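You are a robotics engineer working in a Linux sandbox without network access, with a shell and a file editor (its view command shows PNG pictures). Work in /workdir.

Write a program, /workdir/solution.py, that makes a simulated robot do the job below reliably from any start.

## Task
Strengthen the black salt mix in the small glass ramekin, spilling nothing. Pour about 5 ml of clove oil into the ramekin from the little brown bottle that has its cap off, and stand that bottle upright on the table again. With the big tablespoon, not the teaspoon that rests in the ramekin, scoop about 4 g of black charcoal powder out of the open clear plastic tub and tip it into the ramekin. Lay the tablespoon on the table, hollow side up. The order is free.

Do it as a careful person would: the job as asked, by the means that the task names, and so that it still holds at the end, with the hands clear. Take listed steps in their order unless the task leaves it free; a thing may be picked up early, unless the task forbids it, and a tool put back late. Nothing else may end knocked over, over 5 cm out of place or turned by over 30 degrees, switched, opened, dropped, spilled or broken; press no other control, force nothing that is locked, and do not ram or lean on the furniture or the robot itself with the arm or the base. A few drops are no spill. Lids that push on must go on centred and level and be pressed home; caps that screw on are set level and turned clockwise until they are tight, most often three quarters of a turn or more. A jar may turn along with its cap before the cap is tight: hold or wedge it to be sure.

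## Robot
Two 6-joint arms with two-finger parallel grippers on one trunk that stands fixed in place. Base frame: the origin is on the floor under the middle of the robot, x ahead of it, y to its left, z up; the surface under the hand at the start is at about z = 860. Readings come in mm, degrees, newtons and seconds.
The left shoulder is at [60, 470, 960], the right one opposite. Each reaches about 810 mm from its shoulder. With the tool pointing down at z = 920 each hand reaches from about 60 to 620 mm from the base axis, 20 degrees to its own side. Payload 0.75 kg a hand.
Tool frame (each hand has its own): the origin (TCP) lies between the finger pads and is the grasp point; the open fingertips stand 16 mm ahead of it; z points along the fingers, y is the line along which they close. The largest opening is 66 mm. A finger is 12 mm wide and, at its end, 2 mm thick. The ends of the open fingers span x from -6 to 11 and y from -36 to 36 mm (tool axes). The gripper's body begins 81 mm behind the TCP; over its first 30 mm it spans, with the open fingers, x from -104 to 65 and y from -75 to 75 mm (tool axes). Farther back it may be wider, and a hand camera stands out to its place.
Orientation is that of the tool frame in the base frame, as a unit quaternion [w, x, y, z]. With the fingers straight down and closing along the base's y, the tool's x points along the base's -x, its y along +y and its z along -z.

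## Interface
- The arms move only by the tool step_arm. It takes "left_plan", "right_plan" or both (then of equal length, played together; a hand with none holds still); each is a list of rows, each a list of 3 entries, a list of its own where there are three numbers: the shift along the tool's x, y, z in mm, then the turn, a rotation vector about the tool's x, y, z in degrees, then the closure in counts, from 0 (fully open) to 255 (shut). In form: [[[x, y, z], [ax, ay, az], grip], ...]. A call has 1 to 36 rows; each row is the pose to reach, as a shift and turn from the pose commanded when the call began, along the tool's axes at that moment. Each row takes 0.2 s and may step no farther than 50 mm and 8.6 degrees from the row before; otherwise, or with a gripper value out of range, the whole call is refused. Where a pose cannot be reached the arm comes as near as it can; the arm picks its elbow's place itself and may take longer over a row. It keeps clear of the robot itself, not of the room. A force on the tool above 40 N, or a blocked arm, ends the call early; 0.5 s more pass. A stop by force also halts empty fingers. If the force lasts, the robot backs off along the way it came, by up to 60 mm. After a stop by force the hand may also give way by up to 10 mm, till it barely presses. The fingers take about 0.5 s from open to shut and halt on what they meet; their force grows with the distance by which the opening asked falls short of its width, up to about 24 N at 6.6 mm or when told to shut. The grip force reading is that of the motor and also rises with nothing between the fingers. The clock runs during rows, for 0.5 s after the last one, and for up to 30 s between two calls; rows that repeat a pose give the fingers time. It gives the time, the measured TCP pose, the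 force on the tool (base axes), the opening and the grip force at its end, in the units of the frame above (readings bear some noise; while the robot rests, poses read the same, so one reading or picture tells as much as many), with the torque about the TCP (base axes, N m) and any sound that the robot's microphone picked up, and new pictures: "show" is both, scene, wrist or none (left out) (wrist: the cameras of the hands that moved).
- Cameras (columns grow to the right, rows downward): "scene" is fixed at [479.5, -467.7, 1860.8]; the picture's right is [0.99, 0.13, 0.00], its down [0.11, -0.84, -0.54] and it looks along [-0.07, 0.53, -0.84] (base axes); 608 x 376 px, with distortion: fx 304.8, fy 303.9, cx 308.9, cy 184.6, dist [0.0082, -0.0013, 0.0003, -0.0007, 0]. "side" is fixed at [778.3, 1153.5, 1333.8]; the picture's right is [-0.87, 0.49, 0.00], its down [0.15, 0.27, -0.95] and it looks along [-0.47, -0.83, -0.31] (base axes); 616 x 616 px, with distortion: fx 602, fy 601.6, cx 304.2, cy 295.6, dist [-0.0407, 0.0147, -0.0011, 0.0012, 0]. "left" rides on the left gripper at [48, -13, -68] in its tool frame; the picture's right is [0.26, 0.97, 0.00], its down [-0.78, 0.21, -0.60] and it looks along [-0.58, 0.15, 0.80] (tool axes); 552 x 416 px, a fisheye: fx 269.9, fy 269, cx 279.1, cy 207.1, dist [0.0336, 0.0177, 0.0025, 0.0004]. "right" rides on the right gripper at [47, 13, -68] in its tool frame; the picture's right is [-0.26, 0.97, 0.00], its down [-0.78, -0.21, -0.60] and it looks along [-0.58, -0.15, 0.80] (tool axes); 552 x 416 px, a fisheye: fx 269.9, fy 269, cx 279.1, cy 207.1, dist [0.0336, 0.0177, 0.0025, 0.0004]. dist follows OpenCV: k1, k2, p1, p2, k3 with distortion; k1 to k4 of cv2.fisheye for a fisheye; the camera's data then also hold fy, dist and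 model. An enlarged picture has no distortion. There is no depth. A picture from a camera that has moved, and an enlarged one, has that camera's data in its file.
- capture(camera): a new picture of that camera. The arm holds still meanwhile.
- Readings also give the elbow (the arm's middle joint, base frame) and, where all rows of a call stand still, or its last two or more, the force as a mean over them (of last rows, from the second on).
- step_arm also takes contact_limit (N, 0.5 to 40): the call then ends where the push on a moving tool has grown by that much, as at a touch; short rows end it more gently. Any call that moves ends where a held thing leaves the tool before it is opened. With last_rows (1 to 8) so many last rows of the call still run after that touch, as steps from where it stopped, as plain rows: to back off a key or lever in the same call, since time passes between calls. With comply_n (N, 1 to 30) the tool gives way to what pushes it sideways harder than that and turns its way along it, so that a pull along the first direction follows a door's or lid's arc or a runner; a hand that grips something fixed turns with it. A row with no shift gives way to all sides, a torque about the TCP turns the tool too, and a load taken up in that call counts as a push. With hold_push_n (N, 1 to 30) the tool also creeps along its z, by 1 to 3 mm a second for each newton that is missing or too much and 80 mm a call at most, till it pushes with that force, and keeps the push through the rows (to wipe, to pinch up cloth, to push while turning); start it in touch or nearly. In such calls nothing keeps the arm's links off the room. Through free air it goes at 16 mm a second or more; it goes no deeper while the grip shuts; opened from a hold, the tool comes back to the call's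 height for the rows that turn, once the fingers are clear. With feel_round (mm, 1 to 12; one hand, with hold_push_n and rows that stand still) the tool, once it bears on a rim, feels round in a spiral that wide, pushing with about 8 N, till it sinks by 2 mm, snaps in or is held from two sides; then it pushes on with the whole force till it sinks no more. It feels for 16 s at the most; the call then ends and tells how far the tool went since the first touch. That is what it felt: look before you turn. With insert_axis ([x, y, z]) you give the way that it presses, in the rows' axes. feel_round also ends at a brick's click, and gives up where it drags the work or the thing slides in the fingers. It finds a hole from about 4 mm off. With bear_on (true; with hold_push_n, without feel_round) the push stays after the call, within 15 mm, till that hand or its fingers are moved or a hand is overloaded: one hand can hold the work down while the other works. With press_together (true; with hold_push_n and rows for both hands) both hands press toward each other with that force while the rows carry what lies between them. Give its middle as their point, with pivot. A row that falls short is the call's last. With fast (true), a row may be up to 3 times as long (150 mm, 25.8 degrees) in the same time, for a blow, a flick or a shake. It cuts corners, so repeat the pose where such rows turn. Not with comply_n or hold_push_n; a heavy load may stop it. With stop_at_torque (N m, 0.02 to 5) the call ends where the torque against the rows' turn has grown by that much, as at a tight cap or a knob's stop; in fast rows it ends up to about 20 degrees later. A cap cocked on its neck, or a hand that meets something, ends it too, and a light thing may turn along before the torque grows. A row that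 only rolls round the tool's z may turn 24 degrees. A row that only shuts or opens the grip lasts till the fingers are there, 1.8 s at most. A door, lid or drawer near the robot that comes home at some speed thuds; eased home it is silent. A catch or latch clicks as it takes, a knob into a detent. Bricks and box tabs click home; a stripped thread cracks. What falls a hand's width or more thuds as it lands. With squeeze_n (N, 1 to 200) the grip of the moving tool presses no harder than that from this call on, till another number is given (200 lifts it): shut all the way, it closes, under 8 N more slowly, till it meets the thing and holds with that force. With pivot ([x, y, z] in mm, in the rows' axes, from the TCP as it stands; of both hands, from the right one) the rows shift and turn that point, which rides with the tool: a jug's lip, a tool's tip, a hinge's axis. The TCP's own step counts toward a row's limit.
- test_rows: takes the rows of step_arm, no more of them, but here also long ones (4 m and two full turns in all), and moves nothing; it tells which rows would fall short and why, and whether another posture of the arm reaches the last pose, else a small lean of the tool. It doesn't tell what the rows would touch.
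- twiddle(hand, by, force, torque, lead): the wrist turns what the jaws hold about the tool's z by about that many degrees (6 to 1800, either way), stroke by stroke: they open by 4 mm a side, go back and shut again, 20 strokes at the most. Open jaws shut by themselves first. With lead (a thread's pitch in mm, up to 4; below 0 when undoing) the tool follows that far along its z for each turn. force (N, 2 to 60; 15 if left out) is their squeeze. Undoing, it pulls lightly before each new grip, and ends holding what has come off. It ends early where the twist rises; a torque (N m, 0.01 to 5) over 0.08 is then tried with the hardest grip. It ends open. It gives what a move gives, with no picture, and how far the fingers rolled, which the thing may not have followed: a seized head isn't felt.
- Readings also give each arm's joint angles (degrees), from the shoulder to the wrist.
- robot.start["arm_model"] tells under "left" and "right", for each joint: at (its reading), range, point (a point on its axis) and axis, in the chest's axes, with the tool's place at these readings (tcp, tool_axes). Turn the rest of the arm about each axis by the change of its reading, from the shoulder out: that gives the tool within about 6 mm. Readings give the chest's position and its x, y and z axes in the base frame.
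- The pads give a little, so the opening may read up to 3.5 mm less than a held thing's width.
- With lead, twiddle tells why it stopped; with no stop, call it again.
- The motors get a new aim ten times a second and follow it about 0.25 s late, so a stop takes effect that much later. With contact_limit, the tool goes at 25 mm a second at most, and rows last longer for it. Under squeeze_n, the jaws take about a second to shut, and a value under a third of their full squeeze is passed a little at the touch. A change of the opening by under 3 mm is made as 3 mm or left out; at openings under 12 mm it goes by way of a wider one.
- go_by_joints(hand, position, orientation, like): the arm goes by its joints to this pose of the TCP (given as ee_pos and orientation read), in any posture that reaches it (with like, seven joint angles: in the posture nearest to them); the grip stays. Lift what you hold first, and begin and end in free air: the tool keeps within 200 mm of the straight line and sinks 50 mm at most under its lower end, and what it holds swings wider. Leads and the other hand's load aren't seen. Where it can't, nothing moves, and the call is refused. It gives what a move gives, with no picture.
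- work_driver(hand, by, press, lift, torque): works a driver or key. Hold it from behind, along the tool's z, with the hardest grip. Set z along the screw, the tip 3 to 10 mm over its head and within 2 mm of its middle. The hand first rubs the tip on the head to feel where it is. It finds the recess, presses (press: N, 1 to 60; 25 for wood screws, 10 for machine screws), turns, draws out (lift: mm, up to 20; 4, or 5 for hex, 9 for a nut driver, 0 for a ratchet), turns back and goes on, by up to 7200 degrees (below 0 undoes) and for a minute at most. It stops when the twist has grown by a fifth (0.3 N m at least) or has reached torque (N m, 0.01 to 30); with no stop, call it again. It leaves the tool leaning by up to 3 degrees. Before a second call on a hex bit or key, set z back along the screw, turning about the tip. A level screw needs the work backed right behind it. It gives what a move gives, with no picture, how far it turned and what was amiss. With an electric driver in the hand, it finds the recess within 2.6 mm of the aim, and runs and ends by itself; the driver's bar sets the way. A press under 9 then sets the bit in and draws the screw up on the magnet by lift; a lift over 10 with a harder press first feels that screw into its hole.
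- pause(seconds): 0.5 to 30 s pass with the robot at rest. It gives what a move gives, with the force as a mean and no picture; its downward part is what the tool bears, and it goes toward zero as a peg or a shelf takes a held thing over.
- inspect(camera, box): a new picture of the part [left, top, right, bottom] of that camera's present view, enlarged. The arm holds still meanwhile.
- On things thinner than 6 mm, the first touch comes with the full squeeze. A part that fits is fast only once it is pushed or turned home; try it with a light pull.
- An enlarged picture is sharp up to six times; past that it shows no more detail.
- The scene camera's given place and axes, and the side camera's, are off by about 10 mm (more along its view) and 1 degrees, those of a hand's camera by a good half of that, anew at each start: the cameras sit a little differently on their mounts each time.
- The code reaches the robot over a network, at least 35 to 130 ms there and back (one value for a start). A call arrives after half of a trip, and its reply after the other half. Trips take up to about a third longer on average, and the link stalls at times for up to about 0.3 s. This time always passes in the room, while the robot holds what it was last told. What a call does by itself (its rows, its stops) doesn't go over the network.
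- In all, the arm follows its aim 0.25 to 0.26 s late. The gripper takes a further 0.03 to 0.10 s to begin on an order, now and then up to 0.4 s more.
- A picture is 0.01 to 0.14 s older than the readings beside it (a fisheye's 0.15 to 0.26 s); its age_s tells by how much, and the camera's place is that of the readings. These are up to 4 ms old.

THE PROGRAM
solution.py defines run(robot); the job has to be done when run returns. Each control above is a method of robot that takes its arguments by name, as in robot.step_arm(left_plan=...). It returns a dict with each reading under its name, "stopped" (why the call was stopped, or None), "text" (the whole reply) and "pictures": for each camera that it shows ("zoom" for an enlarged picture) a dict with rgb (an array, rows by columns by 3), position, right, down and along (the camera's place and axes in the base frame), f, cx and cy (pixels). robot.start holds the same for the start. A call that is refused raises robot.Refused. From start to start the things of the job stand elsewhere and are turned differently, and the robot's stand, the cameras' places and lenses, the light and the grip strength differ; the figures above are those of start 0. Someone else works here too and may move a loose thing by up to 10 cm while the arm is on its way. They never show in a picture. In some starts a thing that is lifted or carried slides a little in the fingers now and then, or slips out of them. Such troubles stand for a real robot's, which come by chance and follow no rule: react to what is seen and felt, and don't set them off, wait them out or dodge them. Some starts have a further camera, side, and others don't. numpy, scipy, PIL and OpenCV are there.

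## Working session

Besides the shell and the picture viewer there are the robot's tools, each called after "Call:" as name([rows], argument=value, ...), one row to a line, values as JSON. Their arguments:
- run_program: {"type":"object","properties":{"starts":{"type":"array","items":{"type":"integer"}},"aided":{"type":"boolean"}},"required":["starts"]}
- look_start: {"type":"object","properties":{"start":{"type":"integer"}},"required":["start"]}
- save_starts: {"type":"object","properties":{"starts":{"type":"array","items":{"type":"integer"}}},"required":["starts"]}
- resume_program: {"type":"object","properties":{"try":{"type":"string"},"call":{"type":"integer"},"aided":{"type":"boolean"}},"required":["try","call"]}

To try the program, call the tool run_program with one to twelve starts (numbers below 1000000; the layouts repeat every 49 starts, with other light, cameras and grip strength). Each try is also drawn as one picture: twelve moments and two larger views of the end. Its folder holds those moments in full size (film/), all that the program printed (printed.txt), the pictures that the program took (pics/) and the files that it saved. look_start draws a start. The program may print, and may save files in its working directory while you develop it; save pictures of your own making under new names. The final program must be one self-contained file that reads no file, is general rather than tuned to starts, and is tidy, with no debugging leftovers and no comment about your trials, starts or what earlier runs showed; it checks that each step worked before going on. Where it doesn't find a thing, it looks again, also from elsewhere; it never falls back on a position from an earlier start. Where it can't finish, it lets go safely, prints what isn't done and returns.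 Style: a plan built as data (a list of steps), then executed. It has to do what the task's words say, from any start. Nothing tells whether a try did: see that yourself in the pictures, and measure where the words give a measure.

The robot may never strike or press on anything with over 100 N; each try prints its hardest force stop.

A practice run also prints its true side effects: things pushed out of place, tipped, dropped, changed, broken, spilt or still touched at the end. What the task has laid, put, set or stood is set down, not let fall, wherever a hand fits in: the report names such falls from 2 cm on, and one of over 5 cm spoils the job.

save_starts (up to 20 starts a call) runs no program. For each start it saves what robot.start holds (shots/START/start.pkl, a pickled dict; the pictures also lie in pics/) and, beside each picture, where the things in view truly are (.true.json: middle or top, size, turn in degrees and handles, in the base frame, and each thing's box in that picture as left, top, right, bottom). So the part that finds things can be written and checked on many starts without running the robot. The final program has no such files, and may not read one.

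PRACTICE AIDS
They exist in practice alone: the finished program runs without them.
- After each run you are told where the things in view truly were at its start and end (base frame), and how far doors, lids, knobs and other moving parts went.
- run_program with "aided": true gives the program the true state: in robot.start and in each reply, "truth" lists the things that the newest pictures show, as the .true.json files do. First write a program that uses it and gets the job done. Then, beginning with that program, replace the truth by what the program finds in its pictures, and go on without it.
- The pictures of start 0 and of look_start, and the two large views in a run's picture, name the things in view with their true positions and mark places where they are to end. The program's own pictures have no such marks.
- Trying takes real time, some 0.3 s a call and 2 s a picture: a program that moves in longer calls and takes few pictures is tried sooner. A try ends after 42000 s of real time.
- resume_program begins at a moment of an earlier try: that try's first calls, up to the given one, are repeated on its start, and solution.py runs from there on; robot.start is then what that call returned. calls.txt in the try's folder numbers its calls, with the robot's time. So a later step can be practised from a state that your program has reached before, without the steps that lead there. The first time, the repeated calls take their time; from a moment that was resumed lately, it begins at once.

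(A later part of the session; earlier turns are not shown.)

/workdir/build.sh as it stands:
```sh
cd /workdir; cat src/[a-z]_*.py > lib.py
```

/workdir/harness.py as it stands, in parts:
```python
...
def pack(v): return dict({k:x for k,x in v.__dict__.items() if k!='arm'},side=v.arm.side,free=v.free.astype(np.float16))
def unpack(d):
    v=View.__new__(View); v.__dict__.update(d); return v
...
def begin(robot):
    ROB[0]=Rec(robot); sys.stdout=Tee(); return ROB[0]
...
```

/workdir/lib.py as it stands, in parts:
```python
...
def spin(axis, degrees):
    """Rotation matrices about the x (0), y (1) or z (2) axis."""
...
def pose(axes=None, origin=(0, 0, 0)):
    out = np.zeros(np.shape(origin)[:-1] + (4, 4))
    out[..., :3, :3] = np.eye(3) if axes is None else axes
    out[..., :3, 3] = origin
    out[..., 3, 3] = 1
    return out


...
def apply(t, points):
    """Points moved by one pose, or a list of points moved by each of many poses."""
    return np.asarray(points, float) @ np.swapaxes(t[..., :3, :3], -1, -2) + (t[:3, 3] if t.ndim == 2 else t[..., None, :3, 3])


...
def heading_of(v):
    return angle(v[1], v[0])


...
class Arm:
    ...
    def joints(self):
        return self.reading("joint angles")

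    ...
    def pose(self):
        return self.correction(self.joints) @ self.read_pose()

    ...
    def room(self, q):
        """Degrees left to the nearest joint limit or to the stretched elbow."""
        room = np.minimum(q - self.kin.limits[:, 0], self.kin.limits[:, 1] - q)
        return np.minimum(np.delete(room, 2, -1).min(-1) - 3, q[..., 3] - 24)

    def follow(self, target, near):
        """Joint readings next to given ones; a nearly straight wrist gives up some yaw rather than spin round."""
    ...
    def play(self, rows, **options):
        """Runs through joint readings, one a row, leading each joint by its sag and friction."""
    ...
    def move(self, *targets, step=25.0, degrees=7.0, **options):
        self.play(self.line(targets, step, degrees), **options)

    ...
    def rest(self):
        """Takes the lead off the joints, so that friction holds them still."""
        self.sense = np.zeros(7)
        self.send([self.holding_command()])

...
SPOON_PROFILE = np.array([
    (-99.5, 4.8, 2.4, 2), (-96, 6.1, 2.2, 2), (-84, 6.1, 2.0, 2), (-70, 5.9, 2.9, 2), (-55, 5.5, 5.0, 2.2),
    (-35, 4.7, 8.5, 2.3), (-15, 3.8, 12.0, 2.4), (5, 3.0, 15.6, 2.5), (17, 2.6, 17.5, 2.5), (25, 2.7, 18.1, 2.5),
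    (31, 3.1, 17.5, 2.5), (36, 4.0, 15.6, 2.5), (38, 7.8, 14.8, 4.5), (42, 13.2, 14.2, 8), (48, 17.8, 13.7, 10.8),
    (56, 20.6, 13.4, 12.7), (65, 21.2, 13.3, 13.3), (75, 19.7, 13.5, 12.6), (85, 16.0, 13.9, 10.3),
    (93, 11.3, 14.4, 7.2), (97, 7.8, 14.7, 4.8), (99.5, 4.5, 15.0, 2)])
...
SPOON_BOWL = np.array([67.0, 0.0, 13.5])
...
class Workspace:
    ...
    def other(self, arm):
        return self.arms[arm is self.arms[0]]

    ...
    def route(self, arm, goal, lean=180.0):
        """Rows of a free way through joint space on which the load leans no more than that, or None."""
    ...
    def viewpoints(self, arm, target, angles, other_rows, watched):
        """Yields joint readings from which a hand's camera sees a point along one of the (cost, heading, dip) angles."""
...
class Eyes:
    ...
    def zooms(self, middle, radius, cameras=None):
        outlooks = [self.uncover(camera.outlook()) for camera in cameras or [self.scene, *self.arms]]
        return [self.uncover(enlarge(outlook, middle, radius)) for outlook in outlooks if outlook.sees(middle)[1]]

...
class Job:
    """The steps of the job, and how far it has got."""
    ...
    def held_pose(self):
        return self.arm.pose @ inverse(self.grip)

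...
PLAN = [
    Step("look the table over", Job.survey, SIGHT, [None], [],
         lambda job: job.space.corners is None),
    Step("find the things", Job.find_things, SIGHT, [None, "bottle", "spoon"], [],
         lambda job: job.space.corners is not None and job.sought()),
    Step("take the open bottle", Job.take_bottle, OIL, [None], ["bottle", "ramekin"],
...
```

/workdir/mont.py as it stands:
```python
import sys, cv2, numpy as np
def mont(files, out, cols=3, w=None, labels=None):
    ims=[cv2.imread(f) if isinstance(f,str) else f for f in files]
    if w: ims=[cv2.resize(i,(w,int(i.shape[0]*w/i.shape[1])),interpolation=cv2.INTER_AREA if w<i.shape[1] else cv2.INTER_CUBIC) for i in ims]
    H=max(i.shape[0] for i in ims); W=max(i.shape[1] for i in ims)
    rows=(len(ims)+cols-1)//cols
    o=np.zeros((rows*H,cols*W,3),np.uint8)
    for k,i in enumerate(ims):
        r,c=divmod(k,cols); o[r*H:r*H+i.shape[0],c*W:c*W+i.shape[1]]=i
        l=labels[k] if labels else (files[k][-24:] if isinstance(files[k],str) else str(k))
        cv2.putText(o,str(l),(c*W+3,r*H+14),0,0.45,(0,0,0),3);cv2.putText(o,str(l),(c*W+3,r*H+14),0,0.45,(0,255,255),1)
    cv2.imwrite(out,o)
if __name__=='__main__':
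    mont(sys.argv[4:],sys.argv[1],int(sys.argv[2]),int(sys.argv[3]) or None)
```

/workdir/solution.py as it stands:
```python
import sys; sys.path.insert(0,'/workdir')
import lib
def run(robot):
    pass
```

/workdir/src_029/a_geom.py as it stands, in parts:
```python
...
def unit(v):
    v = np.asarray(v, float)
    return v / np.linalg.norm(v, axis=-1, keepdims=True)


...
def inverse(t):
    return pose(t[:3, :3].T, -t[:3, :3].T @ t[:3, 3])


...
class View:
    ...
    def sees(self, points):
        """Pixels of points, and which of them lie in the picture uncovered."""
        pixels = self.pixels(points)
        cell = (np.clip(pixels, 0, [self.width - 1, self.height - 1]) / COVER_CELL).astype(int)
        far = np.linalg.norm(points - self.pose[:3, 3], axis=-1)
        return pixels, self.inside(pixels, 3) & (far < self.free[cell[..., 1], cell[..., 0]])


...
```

Call:
resume_program(try="029_start54", call=290)

```text
start 54: the program ran to its end; ended at 366 s after 0 calls; force stops 0; side effects: tablespoon is still touched; something was spilt; picture: runs/036_start54/film.png
truly, at the start (base frame, mm): clove oil bottle middle [451.0, 366.0, 890.0], turned 22.0 degrees; glass ramekin middle [450.0, 226.0, 879.0], turned -90.0 degrees; oak table top [662.0, -236.0, 860.0], turned -89.0 degrees; tablespoon middle [538.0, -172.0, 869.0], turned 99.0 degrees; charcoal tub middle [330.0, 127.0, 902.0], turned -108.0 degrees; teaspoon middle [462.0, 262.0, 897.0], turned -106.0 degrees; olive oil cap middle [755.0, 584.0, 1129.0], turned 30.0 degrees
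truly, at the end (base frame, mm): clove oil bottle middle [450.0, 365.0, 890.0], turned 21.0 degrees; glass ramekin middle [450.0, 226.0, 879.0], turned -90.0 degrees; oak table top [662.0, -236.0, 860.0], turned -89.0 degrees; tablespoon middle [459.0, 139.0, 950.0], turned 92.0 degrees; charcoal tub middle [330.0, 125.0, 902.0], turned -107.0 degrees; teaspoon middle [463.0, 262.0, 897.0], turned -106.0 degrees; salt drum lid middle [746.0, -136.0, 996.0], turned -102.0 degrees; salt drum middle [746.0, -136.0, 928.0], turned -102.0 degrees
truly, parts that move: cauldron handle turns from 0 (shut) to 207 (open) degrees: -0 at the start, -0 to -0 on the way, -0 at the end; grinder head turns from 0 (shut) to 360 (open) degrees: 0 at the start, 0 to 0 on the way, 0 at the end
```

Call:
resume_program(try="029_start76", call=256)

```text
start 76: the program ran to its end; ended at 309 s after 0 calls; force stops 0; side effects: spilled 6 ml or g; tablespoon is still touched; something was spilt; picture: runs/037_start76/film.png
truly, at the start (base frame, mm): clove oil bottle middle [555.0, 310.0, 890.0], turned -156.0 degrees; glass ramekin middle [550.0, 54.0, 879.0], turned -90.0 degrees; oak table top [762.0, -286.0, 860.0], turned -89.0 degrees; tablespoon middle [512.0, -375.0, 869.0], turned 86.0 degrees; charcoal tub middle [575.0, -200.0, 902.0], turned 71.0 degrees; teaspoon middle [562.0, 90.0, 897.0], turned -106.0 degrees
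truly, at the end (base frame, mm): clove oil bottle middle [558.0, 311.0, 890.0], turned -156.0 degrees; glass ramekin middle [550.0, 54.0, 879.0], turned -90.0 degrees; tablespoon middle [549.0, -25.0, 951.0], turned 81.0 degrees; charcoal tub middle [574.0, -202.0, 902.0], turned 71.0 degrees; teaspoon middle [563.0, 91.0, 897.0], turned -105.0 degrees; salt drum lid middle [846.0, -186.0, 996.0], turned -102.0 degrees; salt drum middle [846.0, -186.0, 928.0], turned -102.0 degrees; cauldron handle middle [805.0, -388.0, 993.0], turned to -0.0 degrees (shut 0.0, open 207.0)
truly, parts that move: cauldron handle turns from 0 (shut) to 207 (open) degrees: -0 at the start, -0 to -0 on the way, -0 at the end
```

Call:
resume_program(try="029_start83", call=257)

```text
start 83: the program ran to its end; ended at 312 s after 0 calls; force stops 0; side effects: spilled 5 ml or g; tablespoon is still touched; something was spilt; picture: runs/038_start83/film.png
truly, at the start (base frame, mm): clove oil bottle middle [613.0, 177.0, 890.0], turned 59.0 degrees; glass ramekin middle [527.0, 0.0, 879.0], turned -90.0 degrees; oak table top [712.0, -286.0, 860.0], turned -89.0 degrees; tablespoon middle [495.0, -364.0, 869.0], turned 31.0 degrees; charcoal tub middle [660.0, -189.0, 902.0], turned 121.0 degrees; teaspoon middle [539.0, 36.0, 897.0], turned -106.0 degrees
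truly, at the end (base frame, mm): clove oil bottle middle [613.0, 177.0, 890.0], turned 59.0 degrees; glass ramekin middle [527.0, 0.0, 879.0], turned -90.0 degrees; oak table top [712.0, -286.0, 860.0], turned -89.0 degrees; tablespoon middle [510.0, -70.0, 953.0], turned 70.0 degrees; charcoal tub middle [660.0, -189.0, 902.0], turned 121.0 degrees; teaspoon middle [540.0, 36.0, 897.0], turned -106.0 degrees; salt drum lid middle [796.0, -186.0, 996.0], turned -102.0 degrees; salt drum middle [796.0, -186.0, 928.0], turned -102.0 degrees; cauldron handle middle [755.0, -388.0, 993.0], turned to -0.0 degrees (shut 0.0, open 207.0); iron cauldron middle [796.0, -425.0, 943.0], turned -132.0 degrees; cauldron lid middle [796.0, -425.0, 1040.0], turned -78.0 degrees
truly, parts that move: cauldron handle turns from 0 (shut) to 207 (open) degrees: -0 at the start, -0 to -0 on the way, -0 at the end; grinder head turns from 0 (shut) to 360 (open) degrees: 0 at the start, 0 to 0 on the way, 0 at the end
```

```bash
cd /workdir; cat wt4.py | head -30; grep -n "weigh" -B3 -A12 harness.py | head -50; python3 mont.py v/a.jpg 2 800 runs/029_start70/w02.jpg runs/029_start77/w01.jpg runs/029_start54/w04.jpg runs/029_start76/w02.jpg runs/029_start83/w02.jpg runs/029_start49/w01.jpg
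```

```text
import glob,harness,sys
from harness import *
def tile(f):
    spoon,vs,g=pickle.load(open(f,'rb')); vs=[unpack(v) for v in vs]
    grid = np.dstack(np.meshgrid(np.arange(104, 40, -1/3), np.arange(-24, 24,1/3), SPOON_BOWL[2]))
    ims=[]
    for v in vs:
        d=unit(apply(inverse(spoon), v.pose[:3, 3]) - SPOON_BOWL)
        px,seen=v.sees(apply(spoon,grid)); im=cv2.remap(v.rgb,px[...,0].astype('f4'),px[...,1].astype('f4'),cv2.INTER_LINEAR)[...,::-1].copy()
        cv2.putText(im,'%s %s'%(v.side[0],d.round(1)),(2,140),0,0.35,(0,255,255)); ims.append(im)
    while len(ims)<2: ims.append(ims[0]*0)
    im=np.hstack(ims); cv2.putText(im,'%s %.1f'%(f[5:-4].replace('start',''),g),(2,12),0,0.45,(0,255,0)); return im
fs=['runs/'+x.replace('_','_start')+'.pkl' for x in sys.argv[1:]]
T=[tile(f) for f in fs]
while len(T)%4: T.append(T[0]*0)
cv2.imwrite('/tmp/m.jpg',np.vstack([np.hstack(T[i:i+4]) for i in range(0,len(T),4)]))
80-Job.set_grip=sg
81-_go=lib.grams_on; WN=[0]
82-def go_(spoon,views):
83:    g=_go(spoon,views); WN[0]+=1; print('   weigh',WN[0],g and round(g,2),''.join(v.arm.side[0] for v in views))
84-    if SAVE[0] and views:
85-        pickle.dump((spoon,[pack(v) for v in views],g),open('w%02d.pkl'%WN[0],'wb'))
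86-        cv2.imwrite('w%02d.jpg'%WN[0],np.hstack([cv2.resize(v.rgb[...,::-1],(v.width*300//v.height,300)) for v in views]))
87-    return g
88-lib.grams_on=go_
```

View /workdir/v/a.jpg

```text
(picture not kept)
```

```bash
cd /workdir; for n in 7 28 18 2 8 14; do echo $n $(grep -E "weigh|Done|dump" runs/027_start$n/out.txt | awk '{printf "%s:%s(%s) ",$2,$3,$4}'); done; sed -n 1,60p harness.py; grep -n "def zooms" -A22 src/h_eyes.py;  grep -n "def close_ups" -A14 src/h_eyes.py; grep -n "def viewpoints" -A26 src/f_plan.py
```

```text
7 at:[419.(100.) 1:1.79(sl) 2:4.51(sl) 3:0.05(sl) 4:2.03(sl) 5:2.7(sl) 6:0.08(s) 7:1.12(sl) 8:0.04(sl) with:about(3.8)
28 at:[484.(279.) 1:4.74(sl) 2:0.0(sl) 3:4.37(sl) 4:0.02(s) 5:0.74(sl) 6:2.16(sl) 7:4.85(sl) 8:0.0(sl) 9:4.18(sl) 10:0.11(s) with:about(4.2)
18 at:[491.(54.) 1:3.92(sl) 2:0.02(s) 3:1.18(sl) 4:2.7(sl) 5:3.92(sl) 6:0.01(s) with:about(3.9)
2 at:[376.(-3.) 1:3.72(sl) 2:0.01(s) 3:2.38(sl) 4:3.53(sl) 5:0.01(sl) with:about(3.5)
8 at:[424.(99.) 1:4.23(sl) 2:0.0(sl) 3:3.67(sl) 4:0.02(sl)
14 at:[421.(143.) 1:3.01(sl) 2:4.06(sl) 3:0.02(sl) 4:2.81(sl) 5:3.72(sl) 6:0.01(sl) with:about(3.7)
"""runs lib.run with logging; overlays of every fit go to f###_name.jpg"""
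from dev import *
import lib, time, traceback
N=[0]; ROB=[None]; SAVE=[True]
def nm(shape): return [k for k,v in SHAPES.items() if v is shape][0]
FITS=['fits.pkl']
def pack(v): return dict({k:x for k,x in v.__dict__.items() if k!='arm'},side=v.arm.side,free=v.free.astype(np.float16))
def unpack(d):
    v=View.__new__(View); v.__dict__.update(d); return v
def load_fits(f):
    with open(f,'rb') as f:
        while True:
            try: r=list(pickle.load(f))
            except EOFError: return
            r[2]=[unpack(d) for d in r[2]]; yield r
_fit=lib.fit_shape; LAST=[None]
def fit(views,shape,guess,*a,**k):
    if k.get('reaches')!=(3.0,) and LAST[0] is None and shape is not TEASPOON: LAST[0]=(guess,a,k)
    return _fit(views,shape,guess,*a,**k)
lib.fit_shape=fit
_agr=lib.agreement
def agr(views,name,p):
    s=_agr(views,name,p); N[0]+=1; guess,a,k=LAST[0] or (p,(),{}); LAST[0]=None; E=inverse(guess)@p
    print('   fit',N[0],'call',ROB[0].n,name,''.join(v.arm.side[0] for v in views),'%.2f'%s,'at',p[:3,3].round(1),'d',E[:3,3].round(1),turn_vector(E[:3,:3]).round(1))
    if SAVE[0] and views:
        with open(FITS[0],'ab') as f: pickle.dump((N[0],name,[pack(v) for v in views],guess,a,k,p,s),f)
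        ims=[draw(v,(SHAPES[name],p)) for v in views]; cv2.imwrite('f%03d_%s.jpg'%(N[0],name),np.hstack([cv2.resize(i,(i.shape[1]*400//i.shape[0],400)) for i in ims]))
    return s
lib.agreement=agr
def trace(cls,name,show=False):
    f=getattr(cls,name)
    def g(self,*a,**k):
        if not show: print('>',name,[x for x in a if isinstance(x,(str,bool,list)) and len(str(x))<80],'call',ROB[0].n)
        try: r=f(self,*a,**k)
        except Trouble as e: print('!',name,e); raise
        if show: print('=',name,(r[0] if name=='manoeuvre' else r).__repr__().replace('\n','')[:200],'call',ROB[0].n)
        return r
    setattr(cls,name,g)
for n in('survey','search'): trace(Eyes,n)
trace(Eyes,'missing',True); trace(Calibration,'fit',True); trace(Workspace,'manoeuvre',True)
View.__repr__=lambda s:'v'
_cand=Plan.candidates
def cand(p,name):
    r=_cand(p,name); print('   cand',name,[(*c[:2,3].astype(int).tolist(),round(float(s),2)) for c,s in r[:6]]); return r
Plan.candidates=cand
_ease=Arm.ease
def ease(a,t): _ease(a,t); print('   ease',a.side,(a.pose-t)[:3,3].round(1),'F',a.reading('wrist_force'))
Arm.ease=ease
_open=Arm.open_to
def op(a,w,**k): _open(a,w,**k); print('   open',a.side,w,k,a.reading('width'),a.reading('gripper_force'),a.pose[:3,3].round(1))
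Arm.open_to=op
_att=lib.attempt
def att(job,name,action):
    print('STEP',name,'call',ROB[0].n,'t',job.arms[0].link.reply['time']); return _att(job,name,action)
lib.attempt=att
class Tee:
    def __init__(s): s.f=open('out.txt','w',1); s.o=sys.stdout; s.b=''
    def write(s,t):
        s.f.write(t); s.b+=t
        while '\n' in s.b:
77:    def zooms(self, middle, radius, cameras=None):
78-        outlooks = [self.uncover(camera.outlook()) for camera in cameras or [self.scene, *self.arms]]
79-        return [self.uncover(enlarge(outlook, middle, radius)) for outlook in outlooks if outlook.sees(middle)[1]]
80-
81-    def note(self, name, place):
82-        places = self.space.places
83-        if name == "ramekin" and "teaspoon" in places:
84-            places["teaspoon"] = pose(places["teaspoon"][:3, :3], place[:3, 3])
85-        places[name] = place
86-
87-    def stayed(self, name, cameras=None):
88-        """Whether a thing is still about where it was, which is then noted more exactly; None if no camera sees its place."""
89-        guess = self.space.places[name]
90-        views = self.close_ups(name, guess, cameras)
91-        if not views:
92-            return None
93-        place, support = fit_thing(views, name, guess)
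94-        if support > ENOUGH_SUPPORT:
95-            self.note(name, place)
96-        return support > (ENOUGH_SUPPORT if max(gap(place, guess)) > 5 else SOME_SUPPORT)
97-
98-    def missing(self, name):
99-        """Looks at one thing with all cameras and at the others with the scene's; returns those that are not where they were."""
63:    def close_ups(self, name, place, cameras=None):
64-        """New pictures of a thing by all the cameras that see enough of its place."""
65-        points = apply(place, np.vstack(SHAPES[name]))
66-        views = []
67-        for camera in cameras or [self.scene, *self.arms]:
68-            outlook = self.uncover(camera.outlook())
69-            seen = points[outlook.sees(points)[1]]
70-            if len(seen) > 0.45 * len(points):
71-                middle = (seen.min(0) + seen.max(0)) / 2
72-                radius = np.linalg.norm(seen - middle, axis=1).max() + 18
73-                near = np.linalg.norm(middle - outlook.pose[:3, 3]) < 1.8 * radius
74-                views.append(self.uncover(camera.look() if near else enlarge(outlook, middle, radius)))
75-        return views
76-
77-    def zooms(self, middle, radius, cameras=None):
178:    def viewpoints(self, arm, target, angles, other_rows, watched):
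179-        """Yields joint readings from which a hand's camera sees a point along one of the (cost, heading, dip) angles."""
180-        theirs = self.other(arm).balls(watched)
181-        posts = self.posts()
182-        posts = posts[np.linalg.norm(posts[:, :2] - target[:2], axis=1) > posts[:, 2] + 25]
183-        options = []
184-        for cost, heading, dip in angles:
185-            sight = tool_axes(heading, dip)[:, 2]
186-            for distance in (200, 250, 320, 400):
187-                line = target - np.outer(np.arange(15, distance, 8), sight)
188-                if min(ball_distance(line, *theirs).min(), post_distance(line, posts).min()) < 8:
189-                    continue
190-                for rise, aside, roll in CAMERA_TURNS:
191-                    axes = turn(sight * roll) @ tool_axes(heading + aside, dip + 36 - rise)
192-                    tool = pose(axes, target - distance * sight - axes @ arm.camera[:3, 3])
193-                    options.append((cost + distance / 400 + abs(roll) / 900 + abs(aside) / 200, None, [tool]))
194-        for _, _, rows in self.choose(arm, options, margin=LARGEST_SHIFT, other_rows=other_rows):
195-            yield rows[0]
```

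```bash
cd /workdir; sh build.sh; cat > wcal.py <<'E'
import sys; sys.path.insert(0,'/workdir')
import harness, lib, pickle
from lib import *
class Stop(BaseException): pass
def run(robot):
    init=Job.__init__
    def ini(job,robot): init(job,robot); job.poured=True
    Job.__init__=ini
    K=[0]
    def record(job,g):
        arm=job.arm; o=job.space.other(arm); S=job.held_pose(); bowl=apply(S,SPOON_BOWL); H=heading_of(S[:3,0]); out=[]
        def snap(tag,cams):
            s=job.held_pose()
            for v in job.eyes.zooms(apply(s,SPOON_BOWL),55,cams): out.append((tag,s,harness.pack(v)))
        snap('std',[job.eyes.scene,o,arm])
        for tag,p,r in (('r+',15,25),('r-',15,-25),('back',25,0)):
            A=spin(2,H)@spin(1,p)@spin(0,r); T=pose(A,bowl-A@SPOON_BOWL)@job.grip
            if arm.room(arm.follow(T,arm.joints))>0:
                try: arm.move(T,step=6,degrees=3.5); arm.rest()
                except Trouble as e: print(e)
                if r: snap(tag,[job.eyes.scene,o])
        for tag,hs,dips in (('front',(180,160,200,140,220),(45,55,35)),('top',range(0,360,30),(85,75)),('L',(90,75,105,60,120),(15,25,35)),('R',(270,285,255,300,240),(15,25,35))):
            ang=[(i/6*(tag!='top')+k/4,H+h,d) for i,h in enumerate(hs) for k,d in enumerate(dips)]
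            for goal in itertools.islice(job.space.viewpoints(o,bowl,ang,arm.joints[None],arm.joints),4):
                way=job.space.route(o,goal)
                if way:
                    try: o.play(way); o.rest(); snap(tag,[o])
                    except Trouble as e: print(e)
                    break
        job.watched=None; K[0]+=1
        pickle.dump((g,out),open('m%d.pkl'%K[0],'wb')); print('   record',K[0],g,[t+v['side'][0] for t,_,v in out])
    sc=Job.scoop
    def scoop(job):
        sc(job)
        g=job.spoonful
        if g>2.3: record(job,g)
        if K[0]>=2 and 3.4<g<5.6 or K[0]>=4 and g>3.3: raise Stop
        if g>3.3: job.spoonful=9
    for i,s in enumerate(PLAN):
        if s.action is sc: PLAN[i]=s._replace(action=scoop)
    try: lib.run(harness.begin(robot))
    except Stop: pass
E
cp wcal.py solution.py
```

```text
(no output)
```

Call:
run_program(starts=[50,52,53,56,57,58,59,61,63,64,66,67])

```text
start 50: the program ran to its end; ended at 261 s after 209 calls; force stops 0; side effects: spilled 4 ml or g; tablespoon is still touched; something was spilt; picture: runs/039_start50/film.png
truly, at the start (base frame, mm): clove oil bottle middle [357.0, 316.0, 890.0], turned -107.0 degrees; glass ramekin middle [284.0, 50.0, 879.0], turned -90.0 degrees; oak table top [662.0, -236.0, 860.0], turned -89.0 degrees; tablespoon middle [390.0, -342.0, 869.0], turned -82.0 degrees; charcoal tub middle [251.0, -63.0, 902.0], turned 100.0 degrees; teaspoon middle [296.0, 86.0, 897.0], turned -106.0 degrees; cauldron handle middle [705.0, -338.0, 993.0], turned to -0.0 degrees (shut 0.0, open 207.0); salt drum lid middle [746.0, -136.0, 996.0], turned -102.0 degrees
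truly, at the end (base frame, mm): clove oil bottle middle [357.0, 316.0, 890.0], turned -107.0 degrees; glass ramekin middle [284.0, 50.0, 879.0], turned -90.0 degrees; oak table top [662.0, -236.0, 860.0], turned -89.0 degrees; tablespoon middle [181.0, -50.0, 1013.0], turned -12.0 degrees; charcoal tub middle [249.0, -63.0, 902.0], turned 99.0 degrees; teaspoon middle [296.0, 86.0, 897.0], turned -106.0 degrees
truly, parts that move: cauldron handle turns from 0 (shut) to 207 (open) degrees: -0 at the start, -0 to -0 on the way, -0 at the end; grinder head turns from 0 (shut) to 360 (open) degrees: 0 at the start, 0 to 0 on the way, 0 at the end

start 52: the program ran to its end; ended at 278 s after 253 calls; force stops 0; side effects: spilled 4 ml or g; tablespoon is still touched; something was spilt; picture: runs/039_start52/film.png
truly, at the start (base frame, mm): clove oil bottle middle [430.0, 266.0, 890.0], turned 28.0 degrees; glass ramekin middle [339.0, 50.0, 879.0], turned -90.0 degrees; oak table top [662.0, -236.0, 860.0], turned -89.0 degrees; tablespoon middle [253.0, -359.0, 869.0], turned 104.0 degrees; charcoal tub middle [408.0, -199.0, 902.0], turned -146.0 degrees; teaspoon middle [351.0, 86.0, 897.0], turned -106.0 degrees
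truly, at the end (base frame, mm): clove oil bottle middle [430.0, 266.0, 890.0], turned 28.0 degrees; glass ramekin middle [339.0, 50.0, 879.0], turned -90.0 degrees; oak table top [662.0, -236.0, 860.0], turned -89.0 degrees; tablespoon middle [432.0, -273.0, 1002.0], turned 108.0 degrees; charcoal tub middle [408.0, -200.0, 902.0], turned -146.0 degrees; cauldron handle middle [705.0, -338.0, 993.0], turned to -0.0 degrees (shut 0.0, open 207.0); teaspoon middle [351.0, 86.0, 897.0], turned -106.0 degrees; cauldron lid middle [746.0, -375.0, 1040.0], turned -78.0 degrees; iron cauldron middle [746.0, -375.0, 943.0], turned -132.0 degrees; salt drum lid middle [746.0, -136.0, 996.0], turned -102.0 degrees; salt drum middle [746.0, -136.0, 928.0], turned -102.0 degrees
truly, parts that move: cauldron handle turns from 0 (shut) to 207 (open) degrees: -0 at the start, -0 to -0 on the way, -0 at the end; grinder head turns from 0 (shut) to 360 (open) degrees: 0 at the start, 0 to 0 on the way, 0 at the end
Could not take the tablespoon: the spoon is not where it should be

start 53: the program ran to its end; ended at 320 s after 266 calls; force stops 0; side effects: spilled 5 ml or g; tablespoon is still touched; something was spilt; picture: runs/039_start53/film.png
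truly, at the start (base frame, mm): clove oil bottle middle [460.0, 289.0, 890.0], turned -14.0 degrees; glass ramekin middle [500.0, 2.0, 879.0], turned -90.0 degrees; oak table top [712.0, -436.0, 860.0], turned -89.0 degrees; tablespoon middle [408.0, -308.0, 869.0], turned -128.0 degrees; charcoal tub middle [355.0, -122.0, 902.0], turned 60.0 degrees; teaspoon middle [512.0, 38.0, 897.0], turned -106.0 degrees
truly, at the end (base frame, mm): clove oil bottle middle [460.0, 289.0, 890.0], turned -14.0 degrees; glass ramekin middle [500.0, 2.0, 879.0], turned -90.0 degrees; oak table top [712.0, -436.0, 860.0], turned -89.0 degrees; tablespoon middle [286.0, -101.0, 1015.0], turned -19.0 degrees; charcoal tub middle [354.0, -122.0, 902.0], turned 59.0 degrees; teaspoon middle [512.0, 38.0, 897.0], turned -106.0 degrees
truly, parts that move: cauldron handle turns from 0 (shut) to 207 (open) degrees: -0 at the start, -0 to -0 on the way, -0 at the end

start 56: the program ran to its end; ended at 407 s after 335 calls; force stops 0; side effects: spilled 4 ml or g; tablespoon is still touched; something was spilt; picture: runs/039_start56/film.png
truly, at the start (base frame, mm): clove oil bottle middle [562.0, 279.0, 890.0], turned 18.0 degrees; glass ramekin middle [497.0, 50.0, 879.0], turned -90.0 degrees; oak table top [762.0, -236.0, 860.0], turned -89.0 degrees; tablespoon middle [498.0, -379.0, 869.0], turned -152.0 degrees; charcoal tub middle [597.0, -149.0, 902.0], turned -27.0 degrees; teaspoon middle [509.0, 86.0, 897.0], turned -106.0 degrees
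truly, at the end (base frame, mm): clove oil bottle middle [562.0, 279.0, 890.0], turned 18.0 degrees; glass ramekin middle [497.0, 50.0, 879.0], turned -90.0 degrees; oak table top [762.0, -236.0, 860.0], turned -89.0 degrees; tablespoon middle [519.0, -156.0, 1006.0], turned 5.0 degrees; charcoal tub middle [590.0, -148.0, 902.0], turned -22.0 degrees; teaspoon middle [509.0, 86.0, 897.0], turned -106.0 degrees; salt drum lid middle [846.0, -136.0, 996.0], turned -102.0 degrees; salt drum middle [846.0, -136.0, 928.0], turned -102.0 degrees; cauldron handle middle [805.0, -338.0, 993.0], turned to -0.0 degrees (shut 0.0, open 207.0); grinder head middle [962.0, 54.0, 976.0], turned to 0.0 degrees (shut 0.0, open 360.0); cauldron lid middle [846.0, -375.0, 1040.0], turned -78.0 degrees; pepper grinder middle [962.0, 54.0, 910.0], turned -102.0 degrees; iron cauldron middle [846.0, -375.0, 943.0], turned -132.0 degrees
truly, parts that move: cauldron handle turns from 0 (shut) to 207 (open) degrees: -0 at the start, -0 to -0 on the way, -0 at the end; grinder head turns from 0 (shut) to 360 (open) degrees: 0 at the start, 0 to 0 on the way, 0 at the end

start 57: the program ran to its end; ended at 170 s after 154 calls; force stops 0; side effects: none; picture: runs/039_start57/film.png
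truly, at the start (base frame, mm): clove oil bottle middle [576.0, 297.0, 890.0], turned -154.0 degrees; glass ramekin middle [500.0, 54.0, 879.0], turned -90.0 degrees; oak table top [712.0, -186.0, 860.0], turned -89.0 degrees; tablespoon middle [521.0, -372.0, 869.0], turned -60.0 degrees; charcoal tub middle [399.0, -159.0, 902.0], turned -87.0 degrees; teaspoon middle [512.0, 90.0, 897.0], turned -106.0 degrees
truly, at the end (base frame, mm): clove oil bottle middle [576.0, 297.0, 890.0], turned -154.0 degrees; glass ramekin middle [500.0, 54.0, 879.0], turned -90.0 degrees; oak table top [712.0, -186.0, 860.0], turned -89.0 degrees; tablespoon middle [608.0, -339.0, 869.0], turned -76.0 degrees; charcoal tub middle [399.0, -159.0, 902.0], turned -87.0 degrees
truly, parts that move: cauldron handle turns from 0 (shut) to 207 (open) degrees: -0 at the start, -0 to -0 on the way, -0 at the end
Could not take the tablespoon: the spoon is not where it should be
Could not take the tablespoon: the right arm has no free way there
Could not take the tablespoon: the right arm has no free way there
Could not take the tablespoon: the right arm has no free way there
Could not take the tablespoon: the right arm has no free way there
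Could not take the tablespoon: the right arm has no free way there
Could not take the tablespoon: the right arm has no free way there
Could not take the tablespoon: the right arm has no free way there
Could not take the tablespoon: the right arm has no free way there
Not done: scooping the charcoal; tipping the charcoal in

start 58: the program ran to its end; ended at 322 s after 271 calls; force stops 0; side effects: spilled 4 ml or g; tablespoon is still touched; something was spilt; picture: runs/039_start58/film.png
truly, at the start (base frame, mm): clove oil bottle middle [439.0, 319.0, 890.0], turned 1.0 degrees; glass ramekin middle [358.0, 50.0, 879.0], turned -90.0 degrees; oak table top [712.0, -236.0, 860.0], turned -89.0 degrees; tablespoon middle [474.0, -206.0, 869.0], turned -85.0 degrees; charcoal tub middle [354.0, -141.0, 902.0], turned -40.0 degrees; teaspoon middle [370.0, 86.0, 897.0], turned -106.0 degrees
truly, at the end (base frame, mm): clove oil bottle middle [439.0, 319.0, 890.0], turned 1.0 degrees; glass ramekin middle [358.0, 50.0, 879.0], turned -90.0 degrees; oak table top [712.0, -236.0, 860.0], turned -89.0 degrees; tablespoon middle [284.0, -117.0, 1014.0], turned -18.0 degrees; charcoal tub middle [351.0, -141.0, 902.0], turned -41.0 degrees; teaspoon middle [370.0, 86.0, 897.0], turned -106.0 degrees; salt drum lid middle [796.0, -136.0, 996.0], turned -102.0 degrees; salt drum middle [796.0, -136.0, 928.0], turned -102.0 degrees; grinder head middle [823.0, 54.0, 976.0], turned to 0.0 degrees (shut 0.0, open 360.0)
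truly, parts that move: cauldron handle turns from 0 (shut) to 207 (open) degrees: -0 at the start, -0 to -0 on the way, -0 at the end; grinder head turns from 0 (shut) to 360 (open) degrees: 0 at the start, 0 to 0 on the way, 0 at the end

start 59: the program ran to its end; ended at 325 s after 261 calls; force stops 0; side effects: tablespoon is still touched; something was spilt; picture: runs/039_start59/film.png
truly, at the start (base frame, mm): clove oil bottle middle [483.0, 369.0, 890.0], turned -9.0 degrees; glass ramekin middle [500.0, 130.0, 879.0], turned -90.0 degrees; oak table top [712.0, -236.0, 860.0], turned -89.0 degrees; tablespoon middle [457.0, -235.0, 869.0], turned -155.0 degrees; charcoal tub middle [493.0, -53.0, 902.0], turned 179.0 degrees; teaspoon middle [512.0, 166.0, 897.0], turned -106.0 degrees
truly, at the end (base frame, mm): clove oil bottle middle [483.0, 369.0, 890.0], turned -9.0 degrees; glass ramekin middle [500.0, 130.0, 879.0], turned -90.0 degrees; oak table top [712.0, -236.0, 860.0], turned -89.0 degrees; tablespoon middle [478.0, -125.0, 1020.0], turned 79.0 degrees; charcoal tub middle [492.0, -57.0, 902.0], turned -179.0 degrees; teaspoon middle [512.0, 166.0, 897.0], turned -106.0 degrees; cauldron handle middle [755.0, -338.0, 993.0], turned to -0.0 degrees (shut 0.0, open 207.0); salt drum lid middle [796.0, -136.0, 996.0], turned -102.0 degrees; salt drum middle [796.0, -136.0, 928.0], turned -102.0 degrees; cauldron lid middle [796.0, -375.0, 1040.0], turned -78.0 degrees; iron cauldron middle [796.0, -375.0, 943.0], turned -132.0 degrees
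truly, parts that move: cauldron handle turns from 0 (shut) to 207 (open) degrees: -0 at the start, -0 to -0 on the way, -0 at the end

start 61: the program ran to its end; ended at 276 s after 234 calls; force stops 0; side effects: spilled 3 ml or g; tablespoon is still touched; something was spilt; picture: runs/039_start61/film.png
truly, at the start (base frame, mm): clove oil bottle middle [487.0, 357.0, 890.0], turned -103.0 degrees; glass ramekin middle [550.0, 136.0, 879.0], turned -90.0 degrees; oak table top [762.0, -236.0, 860.0], turned -89.0 degrees; tablespoon middle [538.0, -295.0, 869.0], turned 119.0 degrees; charcoal tub middle [614.0, 17.0, 902.0], turned 94.0 degrees; teaspoon middle [562.0, 172.0, 897.0], turned -106.0 degrees
truly, at the end (base frame, mm): clove oil bottle middle [487.0, 357.0, 890.0], turned -103.0 degrees; glass ramekin middle [550.0, 136.0, 879.0], turned -90.0 degrees; oak table top [762.0, -236.0, 860.0], turned -89.0 degrees; tablespoon middle [578.0, -45.0, 1016.0], turned 60.0 degrees; charcoal tub middle [613.0, 15.0, 902.0], turned 94.0 degrees; teaspoon middle [562.0, 172.0, 897.0], turned -106.0 degrees; salt drum lid middle [846.0, -136.0, 996.0], turned -102.0 degrees; salt drum middle [846.0, -136.0, 928.0], turned -102.0 degrees; cauldron handle middle [805.0, -338.0, 993.0], turned to -0.0 degrees (shut 0.0, open 207.0); cauldron lid middle [846.0, -375.0, 1040.0], turned -78.0 degrees; iron cauldron middle [846.0, -375.0, 943.0], turned -132.0 degrees
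truly, parts that move: cauldron handle turns from 0 (shut) to 207 (open) degrees: -0 at the start, -0 to -0 on the way, -0 at the end

start 63: the program ran to its end; ended at 318 s after 262 calls; force stops 0; side effects: spilled 4 ml or g; tablespoon is still touched; something was spilt; picture: runs/039_start63/film.png
truly, at the start (base frame, mm): clove oil bottle middle [455.0, 245.0, 890.0], turned -93.0 degrees; glass ramekin middle [500.0, 93.0, 879.0], turned -90.0 degrees; oak table top [712.0, -236.0, 860.0], turned -89.0 degrees; tablespoon middle [559.0, -223.0, 869.0], turned -118.0 degrees; charcoal tub middle [441.0, -61.0, 902.0], turned 178.0 degrees; teaspoon middle [512.0, 129.0, 897.0], turned -106.0 degrees
truly, at the end (base frame, mm): clove oil bottle middle [455.0, 245.0, 890.0], turned -93.0 degrees; glass ramekin middle [500.0, 93.0, 879.0], turned -90.0 degrees; oak table top [712.0, -236.0, 860.0], turned -89.0 degrees; tablespoon middle [369.0, -84.0, 1014.0], turned 18.0 degrees; charcoal tub middle [436.0, -61.0, 902.0], turned 179.0 degrees; teaspoon middle [512.0, 129.0, 897.0], turned -106.0 degrees; salt drum lid middle [796.0, -136.0, 996.0], turned -102.0 degrees; salt drum middle [796.0, -136.0, 928.0], turned -102.0 degrees
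truly, parts that move: cauldron handle turns from 0 (shut) to 207 (open) degrees: -0 at the start, -0 to -0 on the way, -0 at the end

start 64: the program ran to its end; ended at 365 s after 306 calls; force stops 0; side effects: spilled 4 ml or g; tablespoon is still touched; something was spilt; picture: runs/039_start64/film.png
truly, at the start (base frame, mm): clove oil bottle middle [400.0, 454.0, 890.0], turned 125.0 degrees; glass ramekin middle [450.0, 192.0, 879.0], turned -90.0 degrees; oak table top [662.0, -236.0, 860.0], turned -89.0 degrees; tablespoon middle [320.0, -125.0, 869.0], turned 73.0 degrees; charcoal tub middle [579.0, 46.0, 902.0], turned -46.0 degrees; teaspoon middle [462.0, 228.0, 897.0], turned -106.0 degrees
truly, at the end (base frame, mm): clove oil bottle middle [400.0, 454.0, 890.0], turned 125.0 degrees; glass ramekin middle [450.0, 192.0, 879.0], turned -90.0 degrees; oak table top [662.0, -236.0, 860.0], turned -89.0 degrees; tablespoon middle [507.0, 8.0, 1004.0], turned 31.0 degrees; charcoal tub middle [572.0, 44.0, 902.0], turned -45.0 degrees; teaspoon middle [462.0, 228.0, 897.0], turned -106.0 degrees; salt drum lid middle [746.0, -136.0, 996.0], turned -102.0 degrees; salt drum middle [746.0, -136.0, 928.0], turned -102.0 degrees; cauldron handle middle [705.0, -338.0, 993.0], turned to -0.0 degrees (shut 0.0, open 207.0); grinder head middle [915.0, 196.0, 976.0], turned to 0.0 degrees (shut 0.0, open 360.0); pepper grinder middle [915.0, 196.0, 910.0], turned -102.0 degrees
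truly, parts that move: cauldron handle turns from 0 (shut) to 207 (open) degrees: -0 at the start, -0 to -0 on the way, -0 at the end; grinder head turns from 0 (shut) to 360 (open) degrees: 0 at the start, 0 to 0 on the way, 0 at the end

start 66: the program ran to its end; ended at 252 s after 221 calls; force stops 0; side effects: spilled 4 ml or g; tablespoon is still touched; something was spilt; picture: runs/039_start66/film.png
truly, at the start (base frame, mm): clove oil bottle middle [539.0, 363.0, 890.0], turned 62.0 degrees; glass ramekin middle [500.0, 174.0, 879.0], turned -90.0 degrees; oak table top [712.0, -236.0, 860.0], turned -89.0 degrees; tablespoon middle [396.0, -128.0, 869.0], turned -19.0 degrees; charcoal tub middle [608.0, 42.0, 902.0], turned -43.0 degrees
truly, at the end (base frame, mm): clove oil bottle middle [539.0, 363.0, 890.0], turned 62.0 degrees; glass ramekin middle [500.0, 174.0, 879.0], turned -90.0 degrees; oak table top [712.0, -236.0, 860.0], turned -89.0 degrees; tablespoon middle [545.0, 6.0, 1014.0], turned 31.0 degrees; charcoal tub middle [607.0, 41.0, 902.0], turned -44.0 degrees; teaspoon middle [512.0, 210.0, 897.0], turned -106.0 degrees; salt drum lid middle [796.0, -136.0, 996.0], turned -102.0 degrees; salt drum middle [796.0, -136.0, 928.0], turned -102.0 degrees; cauldron handle middle [755.0, -338.0, 993.0], turned to -0.0 degrees (shut 0.0, open 207.0); grinder head middle [965.0, 179.0, 976.0], turned to 0.0 degrees (shut 0.0, open 360.0); pepper grinder middle [965.0, 179.0, 910.0], turned -102.0 degrees
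truly, parts that move: cauldron handle turns from 0 (shut) to 207 (open) degrees: -0 at the start, -0 to -0 on the way, -0 at the end; grinder head turns from 0 (shut) to 360 (open) degrees: 0 at the start, 0 to 0 on the way, 0 at the end

start 67: the program ran to its end; ended at 254 s after 202 calls; force stops 0; side effects: spilled 4 ml or g; tablespoon is still touched; something was spilt; picture: runs/039_start67/film.png
truly, at the start (base frame, mm): clove oil bottle middle [489.0, 250.0, 890.0], turned 160.0 degrees; glass ramekin middle [403.0, 50.0, 879.0], turned -90.0 degrees; oak table top [712.0, -236.0, 860.0], turned -89.0 degrees; tablespoon middle [517.0, -256.0, 869.0], turned -63.0 degrees; charcoal tub middle [312.0, -67.0, 902.0], turned 3.0 degrees; teaspoon middle [415.0, 86.0, 897.0], turned -106.0 degrees
truly, at the end (base frame, mm): clove oil bottle middle [489.0, 250.0, 890.0], turned 160.0 degrees; glass ramekin middle [403.0, 50.0, 879.0], turned -90.0 degrees; oak table top [712.0, -236.0, 860.0], turned -89.0 degrees; tablespoon middle [234.0, -40.0, 1005.0], turned -18.0 degrees; charcoal tub middle [305.0, -62.0, 902.0], turned 10.0 degrees; teaspoon middle [415.0, 86.0, 897.0], turned -106.0 degrees
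truly, parts that move: cauldron handle turns from 0 (shut) to 207 (open) degrees: -0 at the start, -0 to -0 on the way, -0 at the end; grinder head turns from 0 (shut) to 360 (open) degrees: 0 at the start, 0 to 0 on the way, 0 at the end
```

```bash
cd /workdir; for d in runs/039_start*; do echo $d $(grep record $d/out.txt | awk '{printf "%.2f ",$3}') $(grep record $d/out.txt | tail -1 | cut -d[ -f2 | tr -d "',]"); done
cat > wt5.py <<'E'
import glob,harness,sys
from harness import *
from mont import mont
TRUE={50:4,52:4,53:5,56:4,58:4,59:2.7,61:3.25,63:4,64:4,66:4,67:4}
def load(n,k=-1):
    g,out=pickle.load(open(sorted(glob.glob(f'runs/039_start{n}/m*.pkl'))[k],'rb')); return g,[(t,s,unpack(v)) for t,s,v in out]
if __name__=='__main__':
    ims=[];lab=[]
    for n in map(int,sys.argv[1:]):
        g,V=load(n)
        for t,s,v in V:
            c=apply(s,[80,0,14]); d=unit(apply(inverse(s), v.pose[:3, 3]) - SPOON_BOWL)
            A=v.pose[:3,:3]; a,b=np.meshgrid(np.arange(-36,36,.3),np.arange(-36,36,.3)); P=c+a[...,None]*A[:,0]+b[...,None]*A[:,1]
            im=v.rgb[...,::-1].copy()
            rim=np.array([(x,sg*w,z) for sg in(1,-1) for x,w,z,_ in SPOON_PROFILE[11:][::sg]]); px,_=v.sees(apply(s,rim)); cv2.polylines(im,[px.astype(np.int32)],True,(0,255,0),1)
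            px,_=v.sees(P); ims.append(cv2.remap(im,px[...,0].astype('f4'),px[...,1].astype('f4'),1)); lab.append(f'{n}{t}{v.side[0]} {d.round(1)}')
    mont(ims,'v/a.jpg',6,None,lab)
E
OMP_NUM_THREADS=1 python3 wt5.py 53 59
```

```text
runs/039_start50 3.20 3.70 stds stdl stdr r+s r+l r-s r-l frontl topl Rl
runs/039_start52 3.32 4.00 stds stdl stdr r+s r+l r-s r-l frontl Rl
runs/039_start53 3.80 2.90 4.16 stds stdl stdr r+s r+l r-s r-l topl Rl
runs/039_start56 3.80 2.79 3.30 4.53 stds stdl stdr r+s r+l r-s r-l Rl
runs/039_start57
runs/039_start58 3.69 2.83 4.11 stds stdl stdr r+s r+l r-s r-l topl Rl
runs/039_start59 5.07 3.99 stds stdl stdr r+s r+l r-s r-l frontl Rl
runs/039_start61 4.98 3.73 stds stdl stdr r+s r+l r-s r-l frontl Rl
runs/039_start63 4.27 4.49 stds stdl stdr r+s r+l r-s r-l frontl topl Rl
runs/039_start64 3.71 6.98 3.42 stds stdl stdr r+s r+l r-s r-l frontl topl Rl
runs/039_start66 3.70 4.98 stds stdl stdr r+s r+l r-s r-l Rl
runs/039_start67 2.73 4.64 stds stdl stdr r+s r+l r-s r-l topl Rl
```

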